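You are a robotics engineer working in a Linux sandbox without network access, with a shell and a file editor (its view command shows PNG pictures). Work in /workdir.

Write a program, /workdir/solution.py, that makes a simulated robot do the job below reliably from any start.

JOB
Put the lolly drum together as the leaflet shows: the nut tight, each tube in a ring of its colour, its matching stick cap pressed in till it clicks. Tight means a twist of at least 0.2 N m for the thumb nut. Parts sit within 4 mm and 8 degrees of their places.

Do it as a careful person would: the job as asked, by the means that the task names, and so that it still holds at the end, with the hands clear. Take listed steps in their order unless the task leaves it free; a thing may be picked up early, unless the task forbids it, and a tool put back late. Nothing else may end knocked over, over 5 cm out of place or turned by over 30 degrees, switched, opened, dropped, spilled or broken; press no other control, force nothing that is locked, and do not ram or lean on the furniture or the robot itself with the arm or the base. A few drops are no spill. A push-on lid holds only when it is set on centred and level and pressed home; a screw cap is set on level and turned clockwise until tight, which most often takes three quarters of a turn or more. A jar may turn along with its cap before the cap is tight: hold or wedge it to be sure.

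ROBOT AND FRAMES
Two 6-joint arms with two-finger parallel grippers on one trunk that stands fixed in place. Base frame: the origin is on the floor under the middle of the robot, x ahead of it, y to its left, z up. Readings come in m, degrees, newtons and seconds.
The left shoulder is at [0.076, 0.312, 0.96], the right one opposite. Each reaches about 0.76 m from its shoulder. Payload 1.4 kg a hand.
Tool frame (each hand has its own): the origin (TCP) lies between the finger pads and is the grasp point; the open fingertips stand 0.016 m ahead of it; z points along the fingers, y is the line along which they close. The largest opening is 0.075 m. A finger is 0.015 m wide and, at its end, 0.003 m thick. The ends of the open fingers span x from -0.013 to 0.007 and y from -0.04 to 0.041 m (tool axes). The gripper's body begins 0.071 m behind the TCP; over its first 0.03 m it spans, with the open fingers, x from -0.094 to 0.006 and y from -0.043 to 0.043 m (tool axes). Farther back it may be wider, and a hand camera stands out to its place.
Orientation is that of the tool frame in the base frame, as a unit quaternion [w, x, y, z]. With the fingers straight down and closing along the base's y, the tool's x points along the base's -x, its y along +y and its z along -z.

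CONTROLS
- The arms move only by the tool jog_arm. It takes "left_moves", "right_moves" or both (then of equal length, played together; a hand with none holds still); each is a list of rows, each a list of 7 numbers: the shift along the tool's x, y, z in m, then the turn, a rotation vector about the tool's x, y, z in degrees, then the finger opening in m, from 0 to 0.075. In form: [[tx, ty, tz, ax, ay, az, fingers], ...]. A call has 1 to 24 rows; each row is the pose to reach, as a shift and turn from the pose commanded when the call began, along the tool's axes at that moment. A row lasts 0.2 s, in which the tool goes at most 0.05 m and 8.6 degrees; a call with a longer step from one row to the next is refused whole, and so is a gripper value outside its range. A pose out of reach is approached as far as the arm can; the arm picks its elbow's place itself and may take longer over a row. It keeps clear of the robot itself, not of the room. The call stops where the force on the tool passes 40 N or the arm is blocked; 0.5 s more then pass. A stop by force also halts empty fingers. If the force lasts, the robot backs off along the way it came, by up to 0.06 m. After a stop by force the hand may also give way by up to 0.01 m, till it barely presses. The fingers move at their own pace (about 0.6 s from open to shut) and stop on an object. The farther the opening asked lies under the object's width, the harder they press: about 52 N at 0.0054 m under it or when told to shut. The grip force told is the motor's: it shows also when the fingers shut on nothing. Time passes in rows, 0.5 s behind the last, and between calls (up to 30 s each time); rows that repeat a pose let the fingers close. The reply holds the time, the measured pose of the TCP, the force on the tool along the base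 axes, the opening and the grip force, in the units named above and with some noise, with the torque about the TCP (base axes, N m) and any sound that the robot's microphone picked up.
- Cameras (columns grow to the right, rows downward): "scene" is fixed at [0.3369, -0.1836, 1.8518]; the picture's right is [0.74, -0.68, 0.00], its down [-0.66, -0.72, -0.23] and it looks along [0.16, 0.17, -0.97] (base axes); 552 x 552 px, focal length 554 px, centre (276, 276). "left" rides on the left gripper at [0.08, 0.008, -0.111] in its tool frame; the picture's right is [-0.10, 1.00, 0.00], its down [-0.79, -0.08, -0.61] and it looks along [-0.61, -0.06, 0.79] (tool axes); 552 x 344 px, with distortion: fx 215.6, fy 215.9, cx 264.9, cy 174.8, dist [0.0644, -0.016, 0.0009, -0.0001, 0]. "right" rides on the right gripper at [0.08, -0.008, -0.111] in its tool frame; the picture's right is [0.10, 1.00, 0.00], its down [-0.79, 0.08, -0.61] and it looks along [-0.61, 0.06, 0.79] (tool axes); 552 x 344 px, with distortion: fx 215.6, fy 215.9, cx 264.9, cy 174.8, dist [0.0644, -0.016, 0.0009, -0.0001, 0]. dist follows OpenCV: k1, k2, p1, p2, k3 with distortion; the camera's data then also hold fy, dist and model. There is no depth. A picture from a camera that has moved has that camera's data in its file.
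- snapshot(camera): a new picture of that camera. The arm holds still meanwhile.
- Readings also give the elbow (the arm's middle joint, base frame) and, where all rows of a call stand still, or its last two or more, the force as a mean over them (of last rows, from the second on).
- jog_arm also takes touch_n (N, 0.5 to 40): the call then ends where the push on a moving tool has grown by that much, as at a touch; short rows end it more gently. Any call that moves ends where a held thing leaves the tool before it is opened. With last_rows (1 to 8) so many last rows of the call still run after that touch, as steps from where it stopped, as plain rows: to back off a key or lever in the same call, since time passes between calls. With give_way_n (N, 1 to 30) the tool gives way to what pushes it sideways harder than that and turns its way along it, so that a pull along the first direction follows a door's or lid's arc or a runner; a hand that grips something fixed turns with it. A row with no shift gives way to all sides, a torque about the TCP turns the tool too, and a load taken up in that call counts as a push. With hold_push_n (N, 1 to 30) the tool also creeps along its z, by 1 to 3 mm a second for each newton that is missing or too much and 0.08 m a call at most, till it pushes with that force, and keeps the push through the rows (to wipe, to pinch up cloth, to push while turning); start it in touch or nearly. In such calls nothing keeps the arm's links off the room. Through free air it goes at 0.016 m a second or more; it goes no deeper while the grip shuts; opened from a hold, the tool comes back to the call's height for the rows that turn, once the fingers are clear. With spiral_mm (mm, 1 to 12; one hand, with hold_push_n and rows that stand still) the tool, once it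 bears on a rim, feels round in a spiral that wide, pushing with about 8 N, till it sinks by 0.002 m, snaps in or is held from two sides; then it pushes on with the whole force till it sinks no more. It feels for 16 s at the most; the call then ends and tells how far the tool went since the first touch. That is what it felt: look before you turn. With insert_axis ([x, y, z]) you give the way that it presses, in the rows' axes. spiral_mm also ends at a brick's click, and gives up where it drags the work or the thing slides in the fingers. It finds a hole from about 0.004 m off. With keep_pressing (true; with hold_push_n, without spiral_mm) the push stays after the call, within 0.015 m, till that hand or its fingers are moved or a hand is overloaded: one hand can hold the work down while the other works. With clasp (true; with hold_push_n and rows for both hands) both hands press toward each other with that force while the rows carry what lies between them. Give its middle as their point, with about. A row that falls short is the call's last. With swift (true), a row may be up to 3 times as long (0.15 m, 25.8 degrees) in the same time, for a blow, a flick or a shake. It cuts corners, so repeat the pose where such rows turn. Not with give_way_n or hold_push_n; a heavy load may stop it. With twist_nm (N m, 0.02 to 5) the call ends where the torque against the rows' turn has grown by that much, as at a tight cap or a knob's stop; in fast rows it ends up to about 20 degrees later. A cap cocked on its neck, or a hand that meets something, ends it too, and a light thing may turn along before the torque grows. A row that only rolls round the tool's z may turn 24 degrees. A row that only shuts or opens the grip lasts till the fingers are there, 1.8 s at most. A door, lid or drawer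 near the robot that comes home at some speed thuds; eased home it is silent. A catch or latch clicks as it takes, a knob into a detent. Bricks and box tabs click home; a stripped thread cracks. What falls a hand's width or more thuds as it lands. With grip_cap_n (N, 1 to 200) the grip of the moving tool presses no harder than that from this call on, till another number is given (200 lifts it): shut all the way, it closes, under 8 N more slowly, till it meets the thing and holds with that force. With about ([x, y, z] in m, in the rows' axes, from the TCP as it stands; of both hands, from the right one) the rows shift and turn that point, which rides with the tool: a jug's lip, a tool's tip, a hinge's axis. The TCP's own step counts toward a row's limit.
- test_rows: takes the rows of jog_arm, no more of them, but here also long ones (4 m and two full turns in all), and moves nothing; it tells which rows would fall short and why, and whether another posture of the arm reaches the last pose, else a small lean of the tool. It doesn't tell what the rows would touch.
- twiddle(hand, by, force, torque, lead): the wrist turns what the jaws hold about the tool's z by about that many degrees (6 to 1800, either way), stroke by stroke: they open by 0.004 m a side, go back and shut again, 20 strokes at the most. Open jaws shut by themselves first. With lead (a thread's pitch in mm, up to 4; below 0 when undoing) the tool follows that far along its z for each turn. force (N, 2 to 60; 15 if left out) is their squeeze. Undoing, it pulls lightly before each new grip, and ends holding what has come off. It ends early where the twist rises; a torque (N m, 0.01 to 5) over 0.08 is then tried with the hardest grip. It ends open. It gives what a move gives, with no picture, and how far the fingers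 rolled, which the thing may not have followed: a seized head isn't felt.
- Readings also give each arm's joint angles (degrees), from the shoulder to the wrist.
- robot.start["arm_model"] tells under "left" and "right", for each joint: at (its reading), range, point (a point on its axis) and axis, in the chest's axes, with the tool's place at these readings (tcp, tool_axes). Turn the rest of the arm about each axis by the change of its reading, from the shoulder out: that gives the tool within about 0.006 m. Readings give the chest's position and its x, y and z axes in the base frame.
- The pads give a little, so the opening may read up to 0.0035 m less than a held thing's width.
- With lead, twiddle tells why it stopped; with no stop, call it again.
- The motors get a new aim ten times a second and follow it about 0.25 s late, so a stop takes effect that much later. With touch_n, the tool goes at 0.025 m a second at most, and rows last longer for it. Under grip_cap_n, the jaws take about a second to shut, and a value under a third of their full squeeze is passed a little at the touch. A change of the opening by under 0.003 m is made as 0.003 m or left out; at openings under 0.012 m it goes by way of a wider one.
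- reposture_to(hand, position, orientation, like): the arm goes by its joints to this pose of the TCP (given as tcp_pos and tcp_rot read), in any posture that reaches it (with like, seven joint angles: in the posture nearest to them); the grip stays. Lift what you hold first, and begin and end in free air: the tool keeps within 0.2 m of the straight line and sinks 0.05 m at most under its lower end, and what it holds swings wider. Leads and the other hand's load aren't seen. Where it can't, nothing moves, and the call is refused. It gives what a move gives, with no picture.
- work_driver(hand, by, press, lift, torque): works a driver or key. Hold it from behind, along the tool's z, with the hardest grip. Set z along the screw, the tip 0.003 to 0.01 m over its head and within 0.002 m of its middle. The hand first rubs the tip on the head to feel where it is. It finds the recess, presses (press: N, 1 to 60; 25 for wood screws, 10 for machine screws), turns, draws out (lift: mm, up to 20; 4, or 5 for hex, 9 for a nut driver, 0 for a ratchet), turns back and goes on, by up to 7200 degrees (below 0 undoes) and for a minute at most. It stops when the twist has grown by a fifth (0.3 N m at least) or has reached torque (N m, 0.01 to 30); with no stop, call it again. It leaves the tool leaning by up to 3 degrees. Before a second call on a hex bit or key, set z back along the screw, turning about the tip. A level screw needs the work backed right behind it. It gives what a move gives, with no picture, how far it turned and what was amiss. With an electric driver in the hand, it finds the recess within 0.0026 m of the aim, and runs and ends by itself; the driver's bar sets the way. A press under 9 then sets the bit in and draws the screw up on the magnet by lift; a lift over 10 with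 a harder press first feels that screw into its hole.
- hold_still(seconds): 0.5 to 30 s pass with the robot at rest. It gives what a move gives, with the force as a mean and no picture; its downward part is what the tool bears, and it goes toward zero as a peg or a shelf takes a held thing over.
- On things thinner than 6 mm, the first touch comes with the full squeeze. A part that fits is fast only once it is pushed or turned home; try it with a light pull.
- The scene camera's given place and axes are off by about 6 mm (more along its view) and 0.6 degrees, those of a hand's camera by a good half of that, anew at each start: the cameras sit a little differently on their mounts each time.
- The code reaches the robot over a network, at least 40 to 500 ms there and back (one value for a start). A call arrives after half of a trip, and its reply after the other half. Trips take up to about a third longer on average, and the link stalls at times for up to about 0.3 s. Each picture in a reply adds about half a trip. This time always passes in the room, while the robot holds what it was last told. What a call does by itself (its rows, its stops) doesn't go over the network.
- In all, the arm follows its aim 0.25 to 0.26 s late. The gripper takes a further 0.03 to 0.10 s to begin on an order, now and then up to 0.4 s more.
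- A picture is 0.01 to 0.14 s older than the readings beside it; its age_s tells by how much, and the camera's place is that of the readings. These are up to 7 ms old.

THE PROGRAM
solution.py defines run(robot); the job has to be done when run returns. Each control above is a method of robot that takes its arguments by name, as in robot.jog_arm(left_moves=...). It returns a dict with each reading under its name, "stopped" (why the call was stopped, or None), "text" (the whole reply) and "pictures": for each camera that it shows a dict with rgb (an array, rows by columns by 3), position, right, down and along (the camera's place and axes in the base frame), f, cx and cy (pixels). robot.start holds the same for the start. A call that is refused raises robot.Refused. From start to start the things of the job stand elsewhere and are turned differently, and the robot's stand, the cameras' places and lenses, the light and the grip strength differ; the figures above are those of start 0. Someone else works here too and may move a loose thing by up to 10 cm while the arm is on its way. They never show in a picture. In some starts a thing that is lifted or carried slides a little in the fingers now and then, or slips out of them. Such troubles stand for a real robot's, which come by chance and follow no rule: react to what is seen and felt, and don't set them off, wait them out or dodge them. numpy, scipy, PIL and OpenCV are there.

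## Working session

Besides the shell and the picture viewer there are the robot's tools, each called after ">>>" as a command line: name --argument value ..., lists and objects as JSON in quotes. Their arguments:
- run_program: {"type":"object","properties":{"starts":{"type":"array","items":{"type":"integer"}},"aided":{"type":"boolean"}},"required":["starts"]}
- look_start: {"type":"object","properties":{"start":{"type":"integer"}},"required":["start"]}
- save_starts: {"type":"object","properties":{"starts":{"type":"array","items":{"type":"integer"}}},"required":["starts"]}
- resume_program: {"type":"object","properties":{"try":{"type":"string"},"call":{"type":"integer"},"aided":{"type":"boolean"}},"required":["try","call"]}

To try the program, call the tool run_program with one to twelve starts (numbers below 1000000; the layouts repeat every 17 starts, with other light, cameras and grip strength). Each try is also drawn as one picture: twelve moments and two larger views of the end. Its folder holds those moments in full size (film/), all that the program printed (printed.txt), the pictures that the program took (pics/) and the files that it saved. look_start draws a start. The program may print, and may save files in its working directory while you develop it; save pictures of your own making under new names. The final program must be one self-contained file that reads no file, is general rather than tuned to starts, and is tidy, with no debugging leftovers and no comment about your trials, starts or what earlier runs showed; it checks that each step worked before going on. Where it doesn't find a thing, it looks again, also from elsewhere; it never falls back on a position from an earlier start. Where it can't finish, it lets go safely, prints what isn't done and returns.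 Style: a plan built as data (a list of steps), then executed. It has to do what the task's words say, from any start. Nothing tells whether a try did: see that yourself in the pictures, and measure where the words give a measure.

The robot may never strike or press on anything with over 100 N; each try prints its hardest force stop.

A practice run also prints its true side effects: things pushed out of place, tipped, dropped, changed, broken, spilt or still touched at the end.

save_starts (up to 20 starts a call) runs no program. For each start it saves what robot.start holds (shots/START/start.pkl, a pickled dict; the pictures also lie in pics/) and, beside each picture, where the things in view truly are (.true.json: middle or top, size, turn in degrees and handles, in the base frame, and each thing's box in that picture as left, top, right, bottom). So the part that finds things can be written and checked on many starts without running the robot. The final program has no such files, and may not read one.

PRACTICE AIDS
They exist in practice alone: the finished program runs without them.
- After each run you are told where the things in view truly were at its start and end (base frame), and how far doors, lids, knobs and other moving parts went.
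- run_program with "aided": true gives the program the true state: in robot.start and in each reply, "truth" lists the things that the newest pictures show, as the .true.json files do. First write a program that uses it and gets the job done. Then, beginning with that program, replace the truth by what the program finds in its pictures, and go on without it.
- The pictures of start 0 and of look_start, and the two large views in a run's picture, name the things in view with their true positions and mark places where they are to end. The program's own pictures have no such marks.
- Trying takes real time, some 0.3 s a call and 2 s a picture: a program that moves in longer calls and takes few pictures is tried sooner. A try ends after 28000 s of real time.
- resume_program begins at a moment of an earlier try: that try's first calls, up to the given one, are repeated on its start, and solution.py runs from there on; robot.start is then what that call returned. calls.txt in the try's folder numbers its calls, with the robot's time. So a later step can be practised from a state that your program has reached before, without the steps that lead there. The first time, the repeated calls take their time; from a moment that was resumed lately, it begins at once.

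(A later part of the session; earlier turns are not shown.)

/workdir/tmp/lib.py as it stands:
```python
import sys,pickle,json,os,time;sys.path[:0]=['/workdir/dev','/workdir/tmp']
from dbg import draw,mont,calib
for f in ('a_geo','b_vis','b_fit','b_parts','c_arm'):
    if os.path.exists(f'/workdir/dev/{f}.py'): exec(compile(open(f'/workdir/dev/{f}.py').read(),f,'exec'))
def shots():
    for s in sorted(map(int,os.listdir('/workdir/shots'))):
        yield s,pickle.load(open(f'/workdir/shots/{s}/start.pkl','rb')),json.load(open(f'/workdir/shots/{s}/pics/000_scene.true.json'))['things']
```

>>> run_program --starts '[135,126,123,130,117,105,139,113,127,132,106,137]' --aided true

```text
start 135: the program ran to its end; ended at 888 s after 545 calls; force stops 0; side effects: none; picture: runs/029_start135/film.png
truly, at the start (base frame, m): lolly drum middle [0.597, 0.048, 0.787], turned -96.0 degrees; drum plate middle [0.634, 0.328, 0.734], turned -90.0 degrees; red lolly tube middle [0.498, -0.154, 0.774], turned -91.0 degrees; green lolly tube middle [0.434, -0.153, 0.774], turned -91.0 degrees; orange lolly tube middle [0.497, -0.218, 0.774], turned -91.0 degrees; red lolly tube middle [0.432, -0.281, 0.774], turned -91.0 degrees; green lolly tube middle [0.496, -0.282, 0.774], turned -91.0 degrees; orange lolly tube middle [0.433, -0.217, 0.774], turned -91.0 degrees; thumb nut middle [0.446, -0.031, 0.728], turned -110.0 degrees; red stick cap middle [0.43, 0.215, 0.771], turned -93.0 degrees; green stick cap middle [0.486, 0.212, 0.771], turned -93.0 degrees; orange stick cap middle [0.435, 0.323, 0.771], turned -93.0 degrees; red stick cap middle [0.489, 0.266, 0.771], turned -93.0 degrees; green stick cap middle [0.433, 0.269, 0.771], turned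 -93.0 degrees; orange stick cap middle [0.491, 0.32, 0.771], turned -93.0 degrees; stick holder middle [0.461, 0.268, 0.747], turned -93.0 degrees
truly, at the end (base frame, m): lolly drum middle [0.477, -0.002, 0.787], turned -92.0 degrees; drum plate middle [0.476, -0.002, 0.826], turned -92.0 degrees; red lolly tube middle [0.474, -0.068, 0.792], turned -92.0 degrees; green lolly tube middle [0.533, -0.037, 0.792], turned -98.0 degrees; orange lolly tube middle [0.419, -0.032, 0.792], turned -64.0 degrees; red lolly tube middle [0.479, 0.065, 0.792], turned -53.0 degrees; green lolly tube middle [0.42, 0.033, 0.792], turned -28.0 degrees; orange lolly tube middle [0.536, 0.029, 0.792], turned -105.0 degrees; thumb nut middle [0.477, -0.002, 0.848], turned -121.0 degrees; red stick cap middle [0.474, -0.068, 0.828], turned -119.0 degrees; green stick cap middle [0.42, 0.033, 0.828], turned -116.0 degrees; orange stick cap middle [0.536, 0.029, 0.828], turned -126.0 degrees; red stick cap middle [0.479, 0.065, 0.828], turned -95.0 degrees; green stick cap middle [0.533, -0.037, 0.828], turned -69.0 degrees; orange stick cap middle [0.419, -0.032, 0.828], turned -119.0 degrees; stick holder middle [0.461, 0.268, 0.747], turned -93.0 degrees
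The lolly drum is put together.

start 126: the program ran to its end; ended at 943 s after 530 calls; force stops 0; side effects: none; picture: runs/029_start126/film.png
truly, at the start (base frame, m): lolly drum middle [0.589, 0.055, 0.787], turned -84.0 degrees; drum plate middle [0.664, 0.293, 0.734], turned -89.0 degrees; red lolly tube middle [0.531, -0.14, 0.774], turned -71.0 degrees; green lolly tube middle [0.471, -0.16, 0.774], turned -71.0 degrees; orange lolly tube middle [0.552, -0.2, 0.774], turned -71.0 degrees; red lolly tube middle [0.512, -0.281, 0.774], turned -71.0 degrees; green lolly tube middle [0.572, -0.261, 0.774], turned -71.0 degrees; orange lolly tube middle [0.491, -0.221, 0.774], turned -71.0 degrees; thumb nut middle [0.424, 0.028, 0.728], turned -70.0 degrees; red stick cap middle [0.441, 0.219, 0.771], turned -100.0 degrees; green stick cap middle [0.496, 0.21, 0.771], turned -100.0 degrees; orange stick cap middle [0.46, 0.326, 0.771], turned -100.0 degrees; red stick cap middle [0.506, 0.263, 0.771], turned -100.0 degrees; green stick cap middle [0.45, 0.273, 0.771], turned -100.0 degrees; orange stick cap middle [0.515, 0.316, 0.771], turned -100.0 degrees; stick holder middle [0.478, 0.268, 0.747], turned -100.0 degrees
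truly, at the end (base frame, m): lolly drum middle [0.479, -0.011, 0.787], turned -95.0 degrees; drum plate middle [0.479, -0.011, 0.826], turned -92.0 degrees; red lolly tube middle [0.476, -0.077, 0.792], turned -47.0 degrees; green lolly tube middle [0.536, -0.046, 0.792], turned -69.0 degrees; orange lolly tube middle [0.42, -0.041, 0.792], turned -47.0 degrees; red lolly tube middle [0.481, 0.055, 0.792], turned -36.0 degrees; green lolly tube middle [0.423, 0.025, 0.792], turned -28.0 degrees; orange lolly tube middle [0.537, 0.02, 0.792], turned -7.0 degrees; thumb nut middle [0.479, -0.011, 0.848], turned -131.0 degrees; red stick cap middle [0.476, -0.077, 0.828], turned -129.0 degrees; green stick cap middle [0.423, 0.025, 0.828], turned -126.0 degrees; orange stick cap middle [0.537, 0.02, 0.828], turned -135.0 degrees; red stick cap middle [0.481, 0.055, 0.828], turned -169.0 degrees; green stick cap middle [0.536, -0.046, 0.828], turned -132.0 degrees; orange stick cap middle [0.42, -0.041, 0.828], turned 177.0 degrees; stick holder middle [0.478, 0.268, 0.747], turned -100.0 degrees
The lolly drum is put together.

start 123: the program ran to its end; ended at 298 s after 181 calls; force stops 0; side effects: none; picture: runs/029_start123/film.png
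truly, at the start (base frame, m): lolly drum middle [0.596, 0.031, 0.787], turned -92.0 degrees; drum plate middle [0.666, 0.283, 0.734], turned -92.0 degrees; red lolly tube middle [0.522, -0.158, 0.774], turned -96.0 degrees; green lolly tube middle [0.458, -0.151, 0.774], turned -96.0 degrees; orange lolly tube middle [0.515, -0.221, 0.774], turned -96.0 degrees; red lolly tube middle [0.444, -0.278, 0.774], turned -96.0 degrees; green lolly tube middle [0.508, -0.285, 0.774], turned -96.0 degrees; orange lolly tube middle [0.451, -0.215, 0.774], turned -96.0 degrees; thumb nut middle [0.425, 0.033, 0.728], turned -69.0 degrees; red stick cap middle [0.451, 0.213, 0.771], turned -88.0 degrees; green stick cap middle [0.507, 0.215, 0.771], turned -88.0 degrees; orange stick cap middle [0.448, 0.321, 0.771], turned -88.0 degrees; red stick cap middle [0.506, 0.269, 0.771], turned -88.0 degrees; green stick cap middle [0.45, 0.267, 0.771], turned -88.0 degrees; orange stick cap middle [0.504, 0.323, 0.771], turned -88.0 degrees; stick holder middle [0.478, 0.268, 0.747], turned -88.0 degrees
truly, at the end (base frame, m): lolly drum middle [0.462, 0.003, 0.787], turned -99.0 degrees; drum plate middle [0.461, 0.004, 0.826], turned -99.0 degrees; red lolly tube middle [0.522, -0.158, 0.774], turned -96.0 degrees; green lolly tube middle [0.458, -0.151, 0.774], turned -96.0 degrees; orange lolly tube middle [0.515, -0.221, 0.774], turned -96.0 degrees; red lolly tube middle [0.444, -0.278, 0.774], turned -96.0 degrees; green lolly tube middle [0.508, -0.285, 0.774], turned -96.0 degrees; orange lolly tube middle [0.451, -0.215, 0.774], turned -96.0 degrees; thumb nut middle [0.428, 0.039, 0.824], turned 145.0 degrees; red stick cap middle [0.451, 0.213, 0.771], turned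 -88.0 degrees; green stick cap middle [0.507, 0.215, 0.771], turned -88.0 degrees; orange stick cap middle [0.448, 0.321, 0.771], turned -88.0 degrees; red stick cap middle [0.506, 0.269, 0.771], turned -88.0 degrees; green stick cap middle [0.45, 0.267, 0.771], turned -88.0 degrees; orange stick cap middle [0.504, 0.323, 0.771], turned -88.0 degrees; stick holder middle [0.478, 0.268, 0.747], turned -88.0 degrees
Trying to set the nut on the stud: a thing does not show where it was expected.
Trying to tighten the nut: the left arm met something on its way.
Trying to tighten the nut: the left arm met something on its way.
Trying to tighten the nut: the left arm met something on its way.
Trying to tighten the nut: the left arm met something on its way.
Trying to tighten the nut: a thing does not show where it was expected.
Not done: tighten the nut; put tube 1 in a ring of its colour; put tube 2 in a ring of its colour; put tube 3 in a ring of its colour; put tube 4 in a ring of its colour; put tube 5 in a ring of its colour; put tube 6 in a ring of its colour; press stick cap 1 into a tube of its colour; press stick cap 2 into a tube of its colour; press stick cap 3 into a tube of its colour; press stick cap 4 into a tube of its colour; press stick cap 5 into a tube of its colour; press stick cap 6 into a tube of its colour.

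start 130: the program ran to its end; ended at 886 s after 563 calls; force stops 0; side effects: none; picture: runs/029_start130/film.png
truly, at the start (base frame, m): lolly drum middle [0.599, 0.051, 0.787], turned -85.0 degrees; drum plate middle [0.671, 0.319, 0.734], turned -98.0 degrees; red lolly tube middle [0.559, -0.161, 0.774], turned -76.0 degrees; green lolly tube middle [0.497, -0.177, 0.774], turned -76.0 degrees; orange lolly tube middle [0.575, -0.223, 0.774], turned -76.0 degrees; red lolly tube middle [0.529, -0.301, 0.774], turned -76.0 degrees; green lolly tube middle [0.591, -0.285, 0.774], turned -76.0 degrees; orange lolly tube middle [0.513, -0.239, 0.774], turned -76.0 degrees; thumb nut middle [0.434, 0.046, 0.728], turned -113.0 degrees; red stick cap middle [0.42, 0.21, 0.771], turned -91.0 degrees; green stick cap middle [0.476, 0.209, 0.771], turned -91.0 degrees; orange stick cap middle [0.423, 0.318, 0.771], turned -91.0 degrees; red stick cap middle [0.477, 0.263, 0.771], turned -91.0 degrees; green stick cap middle [0.421, 0.264, 0.771], turned -91.0 degrees; orange stick cap middle [0.479, 0.317, 0.771], turned -91.0 degrees; stick holder middle [0.449, 0.264, 0.747], turned -91.0 degrees
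truly, at the end (base frame, m): lolly drum middle [0.481, -0.002, 0.787], turned -84.0 degrees; drum plate middle [0.48, -0.003, 0.826], turned -84.0 degrees; red lolly tube middle [0.488, -0.068, 0.792], turned -92.0 degrees; green lolly tube middle [0.541, -0.03, 0.792], turned -70.0 degrees; orange lolly tube middle [0.427, -0.041, 0.792], turned -49.0 degrees; red lolly tube middle [0.474, 0.063, 0.792], turned -27.0 degrees; green lolly tube middle [0.419, 0.024, 0.792], turned -30.0 degrees; orange lolly tube middle [0.535, 0.036, 0.792], turned -3.0 degrees; thumb nut middle [0.481, -0.002, 0.848], turned -171.0 degrees; red stick cap middle [0.488, -0.068, 0.828], turned -117.0 degrees; green stick cap middle [0.419, 0.024, 0.828], turned -115.0 degrees; orange stick cap middle [0.535, 0.036, 0.828], turned -123.0 degrees; red stick cap middle [0.474, 0.063, 0.828], turned -93.0 degrees; green stick cap middle [0.541, -0.03, 0.828], turned -120.0 degrees; orange stick cap middle [0.427, -0.041, 0.828], turned -108.0 degrees; stick holder middle [0.449, 0.264, 0.747], turned -92.0 degrees
Trying to put the plate on the post: a thing does not show where it was expected.
The lolly drum is put together.

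start 117: the program ran to its end; ended at 1094 s after 562 calls; force stops 0; side effects: none; picture: runs/029_start117/film.png
truly, at the start (base frame, m): lolly drum middle [0.591, 0.039, 0.787], turned -91.0 degrees; drum plate middle [0.673, 0.268, 0.734], turned -97.0 degrees; red lolly tube middle [0.576, -0.195, 0.774], turned -120.0 degrees; green lolly tube middle [0.521, -0.163, 0.774], turned -120.0 degrees; orange lolly tube middle [0.544, -0.251, 0.774], turned -120.0 degrees; red lolly tube middle [0.457, -0.274, 0.774], turned -120.0 degrees; green lolly tube middle [0.512, -0.306, 0.774], turned -120.0 degrees; orange lolly tube middle [0.489, -0.219, 0.774], turned -120.0 degrees; thumb nut middle [0.458, 0.038, 0.728], turned -89.0 degrees; red stick cap middle [0.453, 0.255, 0.771], turned -87.0 degrees; green stick cap middle [0.509, 0.258, 0.771], turned -87.0 degrees; orange stick cap middle [0.447, 0.363, 0.771], turned -87.0 degrees; red stick cap middle [0.506, 0.312, 0.771], turned -87.0 degrees; green stick cap middle [0.45, 0.309, 0.771], turned -87.0 degrees; orange stick cap middle [0.503, 0.366, 0.771], turned -87.0 degrees; stick holder middle [0.478, 0.311, 0.747], turned -87.0 degrees
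truly, at the end (base frame, m): lolly drum middle [0.476, -0.009, 0.787], turned -96.0 degrees; drum plate middle [0.476, -0.01, 0.826], turned -94.0 degrees; red lolly tube middle [0.471, -0.075, 0.792], turned -107.0 degrees; green lolly tube middle [0.42, 0.027, 0.792], turned -93.0 degrees; orange lolly tube middle [0.417, -0.038, 0.792], turned -94.0 degrees; red lolly tube middle [0.479, 0.057, 0.792], turned -83.0 degrees; green lolly tube middle [0.532, -0.046, 0.792], turned -111.0 degrees; orange lolly tube middle [0.536, 0.02, 0.792], turned -105.0 degrees; thumb nut middle [0.476, -0.009, 0.848], turned -145.0 degrees; red stick cap middle [0.471, -0.075, 0.828], turned -121.0 degrees; green stick cap middle [0.42, 0.027, 0.828], turned -118.0 degrees; orange stick cap middle [0.536, 0.02, 0.828], turned -132.0 degrees; red stick cap middle [0.479, 0.057, 0.828], turned -169.0 degrees; green stick cap middle [0.532, -0.046, 0.828], turned -118.0 degrees; orange stick cap middle [0.417, -0.038, 0.828], turned -177.0 degrees; stick holder middle [0.478, 0.31, 0.747], turned -87.0 degrees
Trying to put tube 5 in a ring of its colour: a part has slipped out of the right hand.
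Trying to press stick cap 4 into a tube of its colour: a part has slipped out of the left hand.
The lolly drum is put together.

start 105: the program ran to its end; ended at 830 s after 519 calls; force stops 0; side effects: none; picture: runs/029_start105/film.png
truly, at the start (base frame, m): lolly drum middle [0.6, 0.047, 0.787], turned -79.0 degrees; drum plate middle [0.654, 0.309, 0.734], turned -96.0 degrees; red lolly tube middle [0.623, -0.158, 0.774], turned -122.0 degrees; green lolly tube middle [0.569, -0.124, 0.774], turned -122.0 degrees; orange lolly tube middle [0.59, -0.212, 0.774], turned -122.0 degrees; red lolly tube middle [0.501, -0.232, 0.774], turned -122.0 degrees; green lolly tube middle [0.556, -0.266, 0.774], turned -122.0 degrees; orange lolly tube middle [0.535, -0.178, 0.774], turned -122.0 degrees; thumb nut middle [0.418, -0.076, 0.728], turned -104.0 degrees; red stick cap middle [0.433, 0.232, 0.771], turned -93.0 degrees; green stick cap middle [0.489, 0.229, 0.771], turned -93.0 degrees; orange stick cap middle [0.44, 0.34, 0.771], turned -93.0 degrees; red stick cap middle [0.492, 0.283, 0.771], turned -93.0 degrees; green stick cap middle [0.436, 0.286, 0.771], turned -93.0 degrees; orange stick cap middle [0.495, 0.337, 0.771], turned -93.0 degrees; stick holder middle [0.464, 0.284, 0.747], turned -93.0 degrees
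truly, at the end (base frame, m): lolly drum middle [0.469, 0.021, 0.787], turned -82.0 degrees; drum plate middle [0.468, 0.021, 0.826], turned -82.0 degrees; red lolly tube middle [0.476, -0.043, 0.792], turned -109.0 degrees; green lolly tube middle [0.406, 0.047, 0.792], turned -99.0 degrees; orange lolly tube middle [0.416, -0.018, 0.792], turned -93.0 degrees; red lolly tube middle [0.459, 0.088, 0.792], turned -86.0 degrees; green lolly tube middle [0.53, -0.004, 0.792], turned -95.0 degrees; orange lolly tube middle [0.52, 0.062, 0.792], turned -107.0 degrees; thumb nut middle [0.469, 0.021, 0.848], turned -128.0 degrees; red stick cap middle [0.476, -0.043, 0.828], turned -122.0 degrees; green stick cap middle [0.406, 0.047, 0.828], turned -119.0 degrees; orange stick cap middle [0.52, 0.062, 0.828], turned -130.0 degrees; red stick cap middle [0.459, 0.088, 0.828], turned -166.0 degrees; green stick cap middle [0.53, -0.004, 0.828], turned -112.0 degrees; orange stick cap middle [0.416, -0.018, 0.828], turned 177.0 degrees; stick holder middle [0.464, 0.284, 0.747], turned -94.0 degrees
The lolly drum is put together.

start 139: the program ran to its end; ended at 841 s after 562 calls; force stops 0; side effects: none; picture: runs/029_start139/film.png
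truly, at the start (base frame, m): lolly drum middle [0.6, 0.047, 0.787], turned -79.0 degrees; drum plate middle [0.654, 0.309, 0.734], turned -96.0 degrees; red lolly tube middle [0.623, -0.158, 0.774], turned -122.0 degrees; green lolly tube middle [0.569, -0.124, 0.774], turned -122.0 degrees; orange lolly tube middle [0.59, -0.212, 0.774], turned -122.0 degrees; red lolly tube middle [0.501, -0.232, 0.774], turned -122.0 degrees; green lolly tube middle [0.556, -0.266, 0.774], turned -122.0 degrees; orange lolly tube middle [0.535, -0.178, 0.774], turned -122.0 degrees; thumb nut middle [0.418, -0.076, 0.728], turned -104.0 degrees; red stick cap middle [0.433, 0.232, 0.771], turned -93.0 degrees; green stick cap middle [0.489, 0.229, 0.771], turned -93.0 degrees; orange stick cap middle [0.44, 0.34, 0.771], turned -93.0 degrees; red stick cap middle [0.492, 0.283, 0.771], turned -93.0 degrees; green stick cap middle [0.436, 0.286, 0.771], turned -93.0 degrees; orange stick cap middle [0.495, 0.337, 0.771], turned -93.0 degrees; stick holder middle [0.464, 0.284, 0.747], turned -93.0 degrees
truly, at the end (base frame, m): lolly drum middle [0.469, 0.057, 0.787], turned -81.0 degrees; drum plate middle [0.469, 0.058, 0.826], turned -82.0 degrees; red lolly tube middle [0.479, -0.007, 0.792], turned -100.0 degrees; green lolly tube middle [0.408, 0.083, 0.792], turned -93.0 degrees; orange lolly tube middle [0.417, 0.017, 0.792], turned -95.0 degrees; red lolly tube middle [0.459, 0.124, 0.792], turned -84.0 degrees; green lolly tube middle [0.531, 0.034, 0.792], turned -92.0 degrees; orange lolly tube middle [0.521, 0.099, 0.792], turned -106.0 degrees; thumb nut middle [0.469, 0.057, 0.848], turned -120.0 degrees; red stick cap middle [0.479, -0.007, 0.828], turned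 -118.0 degrees; green stick cap middle [0.408, 0.083, 0.828], turned -116.0 degrees; orange stick cap middle [0.521, 0.099, 0.828], turned -130.0 degrees; red stick cap middle [0.459, 0.124, 0.828], turned -162.0 degrees; green stick cap middle [0.531, 0.034, 0.828], turned -61.0 degrees; orange stick cap middle [0.417, 0.017, 0.828], turned -176.0 degrees; stick holder middle [0.464, 0.284, 0.747], turned -93.0 degrees
The lolly drum is put together.

start 113: the program ran to its end; ended at 1092 s after 593 calls; force stops 0; side effects: none; picture: runs/029_start113/film.png
truly, at the start (base frame, m): lolly drum middle [0.599, 0.051, 0.787], turned -85.0 degrees; drum plate middle [0.671, 0.319, 0.734], turned -98.0 degrees; red lolly tube middle [0.559, -0.161, 0.774], turned -76.0 degrees; green lolly tube middle [0.497, -0.177, 0.774], turned -76.0 degrees; orange lolly tube middle [0.575, -0.223, 0.774], turned -76.0 degrees; red lolly tube middle [0.529, -0.301, 0.774], turned -76.0 degrees; green lolly tube middle [0.591, -0.285, 0.774], turned -76.0 degrees; orange lolly tube middle [0.513, -0.239, 0.774], turned -76.0 degrees; thumb nut middle [0.434, 0.046, 0.728], turned -113.0 degrees; red stick cap middle [0.42, 0.21, 0.771], turned -91.0 degrees; green stick cap middle [0.476, 0.209, 0.771], turned -91.0 degrees; orange stick cap middle [0.423, 0.318, 0.771], turned -91.0 degrees; red stick cap middle [0.477, 0.263, 0.771], turned -91.0 degrees; green stick cap middle [0.421, 0.264, 0.771], turned -91.0 degrees; orange stick cap middle [0.479, 0.317, 0.771], turned -91.0 degrees; stick holder middle [0.449, 0.264, 0.747], turned -91.0 degrees
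truly, at the end (base frame, m): lolly drum middle [0.478, -0.009, 0.787], turned -92.0 degrees; drum plate middle [0.478, -0.009, 0.826], turned -89.0 degrees; red lolly tube middle [0.479, -0.075, 0.792], turned -92.0 degrees; green lolly tube middle [0.535, -0.042, 0.792], turned -69.0 degrees; orange lolly tube middle [0.421, -0.042, 0.792], turned -48.0 degrees; red lolly tube middle [0.477, 0.056, 0.792], turned -35.0 degrees; green lolly tube middle [0.421, 0.024, 0.792], turned -27.0 degrees; orange lolly tube middle [0.535, 0.025, 0.792], turned -12.0 degrees; thumb nut middle [0.478, -0.009, 0.848], turned -139.0 degrees; red stick cap middle [0.479, -0.075, 0.828], turned -119.0 degrees; green stick cap middle [0.421, 0.024, 0.828], turned -116.0 degrees; orange stick cap middle [0.535, 0.025, 0.828], turned -124.0 degrees; red stick cap middle [0.477, 0.056, 0.828], turned -109.0 degrees; green stick cap middle [0.535, -0.042, 0.828], turned -119.0 degrees; orange stick cap middle [0.421, -0.042, 0.828], turned -121.0 degrees; stick holder middle [0.449, 0.264, 0.747], turned -91.0 degrees
The lolly drum is put together.

start 127: the program ran to its end; ended at 813 s after 519 calls; force stops 0; side effects: none; picture: runs/029_start127/film.png
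truly, at the start (base frame, m): lolly drum middle [0.593, 0.045, 0.787], turned -102.0 degrees; drum plate middle [0.661, 0.301, 0.734], turned -91.0 degrees; red lolly tube middle [0.504, -0.136, 0.774], turned -69.0 degrees; green lolly tube middle [0.444, -0.159, 0.774], turned -69.0 degrees; orange lolly tube middle [0.527, -0.196, 0.774], turned -69.0 degrees; red lolly tube middle [0.49, -0.279, 0.774], turned -69.0 degrees; green lolly tube middle [0.55, -0.255, 0.774], turned -69.0 degrees; orange lolly tube middle [0.467, -0.219, 0.774], turned -69.0 degrees; thumb nut middle [0.431, 0.063, 0.728], turned -74.0 degrees; red stick cap middle [0.443, 0.209, 0.771], turned -95.0 degrees; green stick cap middle [0.499, 0.205, 0.771], turned -95.0 degrees; orange stick cap middle [0.452, 0.317, 0.771], turned -95.0 degrees; red stick cap middle [0.503, 0.258, 0.771], turned -95.0 degrees; green stick cap middle [0.447, 0.263, 0.771], turned -95.0 degrees; orange stick cap middle [0.508, 0.312, 0.771], turned -95.0 degrees; stick holder middle [0.475, 0.261, 0.747], turned -95.0 degrees
truly, at the end (base frame, m): lolly drum middle [0.468, 0.032, 0.787], turned -102.0 degrees; drum plate middle [0.467, 0.032, 0.826], turned -101.0 degrees; red lolly tube middle [0.454, -0.032, 0.792], turned -26.0 degrees; green lolly tube middle [0.517, -0.012, 0.792], turned -58.0 degrees; orange lolly tube middle [0.405, 0.011, 0.792], turned -37.0 degrees; red lolly tube middle [0.481, 0.096, 0.792], turned -33.0 degrees; green lolly tube middle [0.418, 0.076, 0.792], turned -6.0 degrees; orange lolly tube middle [0.53, 0.053, 0.792], turned 0.0 degrees; thumb nut middle [0.468, 0.032, 0.848], turned -103.0 degrees; red stick cap middle [0.454, -0.032, 0.828], turned -120.0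 degrees; green stick cap middle [0.418, 0.076, 0.828], turned -114.0 degrees; orange stick cap middle [0.53, 0.053, 0.828], turned -126.0 degrees; red stick cap middle [0.481, 0.096, 0.828], turned -116.0 degrees; green stick cap middle [0.517, -0.012, 0.828], turned -124.0 degrees; orange stick cap middle [0.405, 0.011, 0.828], turned -139.0 degrees; stick holder middle [0.475, 0.261, 0.747], turned -95.0 degrees
The lolly drum is put together.

start 132: the program ran to its end; ended at 797 s after 516 calls; force stops 0; side effects: none; picture: runs/029_start132/film.png
truly, at the start (base frame, m): lolly drum middle [0.594, 0.057, 0.787], turned -90.0 degrees; drum plate middle [0.669, 0.297, 0.734], turned -95.0 degrees; red lolly tube middle [0.527, -0.165, 0.774], turned -104.0 degrees; green lolly tube middle [0.465, -0.149, 0.774], turned -104.0 degrees; orange lolly tube middle [0.511, -0.227, 0.774], turned -104.0 degrees; red lolly tube middle [0.433, -0.273, 0.774], turned -104.0 degrees; green lolly tube middle [0.495, -0.289, 0.774], turned -104.0 degrees; orange lolly tube middle [0.449, -0.211, 0.774], turned -104.0 degrees; thumb nut middle [0.443, -0.041, 0.728], turned -95.0 degrees; red stick cap middle [0.448, 0.249, 0.771], turned -94.0 degrees; green stick cap middle [0.504, 0.245, 0.771], turned -94.0 degrees; orange stick cap middle [0.456, 0.357, 0.771], turned -94.0 degrees; red stick cap middle [0.508, 0.299, 0.771], turned -94.0 degrees; green stick cap middle [0.452, 0.303, 0.771], turned -94.0 degrees; orange stick cap middle [0.512, 0.353, 0.771], turned -94.0 degrees; tube holder middle [0.48, -0.219, 0.74], turned -104.0 degrees
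truly, at the end (base frame, m): lolly drum middle [0.472, -0.003, 0.787], turned -93.0 degrees; drum plate middle [0.472, -0.003, 0.826], turned -92.0 degrees; red lolly tube middle [0.47, -0.07, 0.792], turned -98.0 degrees; green lolly tube middle [0.527, -0.038, 0.792], turned -96.0 degrees; orange lolly tube middle [0.413, -0.034, 0.792], turned -79.0 degrees; red lolly tube middle [0.473, 0.063, 0.792], turned -70.0 degrees; green lolly tube middle [0.415, 0.032, 0.792], turned -77.0 degrees; orange lolly tube middle [0.53, 0.027, 0.792], turned -98.0 degrees; thumb nut middle [0.472, -0.003, 0.848], turned -100.0 degrees; red stick cap middle [0.47, -0.07, 0.828], turned -129.0 degrees; green stick cap middle [0.415, 0.032, 0.828], turned -124.0 degrees; orange stick cap middle [0.53, 0.027, 0.828], turned -134.0 degrees; red stick cap middle [0.473, 0.063, 0.828], turned -164.0 degrees; green stick cap middle [0.527, -0.038, 0.828], turned -134.0 degrees; orange stick cap middle [0.413, -0.034, 0.828], turned -178.0 degrees; stick holder middle [0.479, 0.302, 0.747], turned -94.0 degrees
The lolly drum is put together.

start 106: the program ran to its end; ended at 864 s after 496 calls; force stops 0; side effects: none; picture: runs/029_start106/film.png
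truly, at the start (base frame, m): lolly drum middle [0.596, 0.031, 0.787], turned -92.0 degrees; drum plate middle [0.666, 0.284, 0.734], turned -92.0 degrees; red lolly tube middle [0.522, -0.157, 0.774], turned -96.0 degrees; green lolly tube middle [0.458, -0.151, 0.774], turned -96.0 degrees; orange lolly tube middle [0.515, -0.221, 0.774], turned -96.0 degrees; red lolly tube middle [0.444, -0.278, 0.774], turned -96.0 degrees; green lolly tube middle [0.508, -0.285, 0.774], turned -96.0 degrees; orange lolly tube middle [0.451, -0.214, 0.774], turned -96.0 degrees; thumb nut middle [0.425, 0.033, 0.728], turned -69.0 degrees; red stick cap middle [0.451, 0.213, 0.771], turned -88.0 degrees; green stick cap middle [0.507, 0.215, 0.771], turned -88.0 degrees; orange stick cap middle [0.448, 0.321, 0.771], turned -88.0 degrees; red stick cap middle [0.506, 0.269, 0.771], turned -88.0 degrees; green stick cap middle [0.45, 0.267, 0.771], turned -88.0 degrees; orange stick cap middle [0.504, 0.323, 0.771], turned -88.0 degrees; tube holder middle [0.483, -0.218, 0.74], turned -96.0 degrees
truly, at the end (base frame, m): lolly drum middle [0.475, -0.011, 0.787], turned -96.0 degrees; drum plate middle [0.475, -0.011, 0.826], turned -94.0 degrees; red lolly tube middle [0.47, -0.077, 0.792], turned -96.0 degrees; green lolly tube middle [0.53, -0.048, 0.792], turned -100.0 degrees; orange lolly tube middle [0.415, -0.04, 0.792], turned -70.0 degrees; red lolly tube middle [0.479, 0.055, 0.792], turned -60.0 degrees; green lolly tube middle [0.42, 0.026, 0.792], turned -77.0 degrees; orange lolly tube middle [0.535, 0.018, 0.792], turned -101.0 degrees; thumb nut middle [0.475, -0.011, 0.848], turned 170.0 degrees; red stick cap middle [0.47, -0.077, 0.828], turned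 -118.0 degrees; green stick cap middle [0.42, 0.026, 0.828], turned -112.0 degrees; orange stick cap middle [0.535, 0.018, 0.828], turned -122.0 degrees; red stick cap middle [0.479, 0.055, 0.828], turned -84.0 degrees; green stick cap middle [0.53, -0.048, 0.828], turned -127.0 degrees; orange stick cap middle [0.415, -0.04, 0.828], turned -109.0 degrees; stick holder middle [0.477, 0.268, 0.747], turned -88.0 degrees
The lolly drum is put together.

start 137: the program ran to its end; ended at 889 s after 559 calls; force stops 0; side effects: none; picture: runs/029_start137/film.png
truly, at the start (base frame, m): lolly drum middle [0.618, 0.05, 0.787], turned -102.0 degrees; drum plate middle [0.675, 0.307, 0.734], turned -85.0 degrees; red lolly tube middle [0.542, -0.152, 0.774], turned -110.0 degrees; green lolly tube middle [0.482, -0.13, 0.774], turned -110.0 degrees; orange lolly tube middle [0.52, -0.212, 0.774], turned -110.0 degrees; red lolly tube middle [0.438, -0.25, 0.774], turned -110.0 degrees; green lolly tube middle [0.498, -0.272, 0.774], turned -110.0 degrees; orange lolly tube middle [0.46, -0.19, 0.774], turned -110.0 degrees; thumb nut middle [0.465, -0.016, 0.728], turned -66.0 degrees; red stick cap middle [0.458, 0.214, 0.771], turned -76.0 degrees; green stick cap middle [0.513, 0.227, 0.771], turned -76.0 degrees; orange stick cap middle [0.432, 0.319, 0.771], turned -76.0 degrees; red stick cap middle [0.499, 0.28, 0.771], turned -76.0 degrees; green stick cap middle [0.445, 0.266, 0.771], turned -76.0 degrees; orange stick cap middle [0.486, 0.332, 0.771], turned -76.0 degrees; tube holder middle [0.49, -0.201, 0.74], turned -110.0 degrees
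truly, at the end (base frame, m): lolly drum middle [0.469, 0.02, 0.787], turned -106.0 degrees; drum plate middle [0.469, 0.02, 0.826], turned -104.0 degrees; red lolly tube middle [0.453, -0.043, 0.792], turned -94.0 degrees; green lolly tube middle [0.421, 0.067, 0.792], turned -89.0 degrees; orange lolly tube middle [0.406, 0.002, 0.792], turned -80.0 degrees; red lolly tube middle [0.486, 0.084, 0.792], turned -74.0 degrees; green lolly tube middle [0.517, -0.025, 0.792], turned -82.0 degrees; orange lolly tube middle [0.533, 0.038, 0.792], turned -103.0 degrees; thumb nut middle [0.469, 0.02, 0.848], turned -79.0 degrees; red stick cap middle [0.453, -0.043, 0.828], turned -103.0 degrees; green stick cap middle [0.421, 0.067, 0.828], turned -101.0 degrees; orange stick cap middle [0.533, 0.038, 0.828], turned -105.0 degrees; red stick cap middle [0.486, 0.084, 0.828], turned -69.0 degrees; green stick cap middle [0.517, -0.025, 0.828], turned -60.0 degrees; orange stick cap middle [0.406, 0.002, 0.828], turned -117.0 degrees; stick holder middle [0.473, 0.273, 0.747], turned -76.0 degrees
The lolly drum is put together.
```

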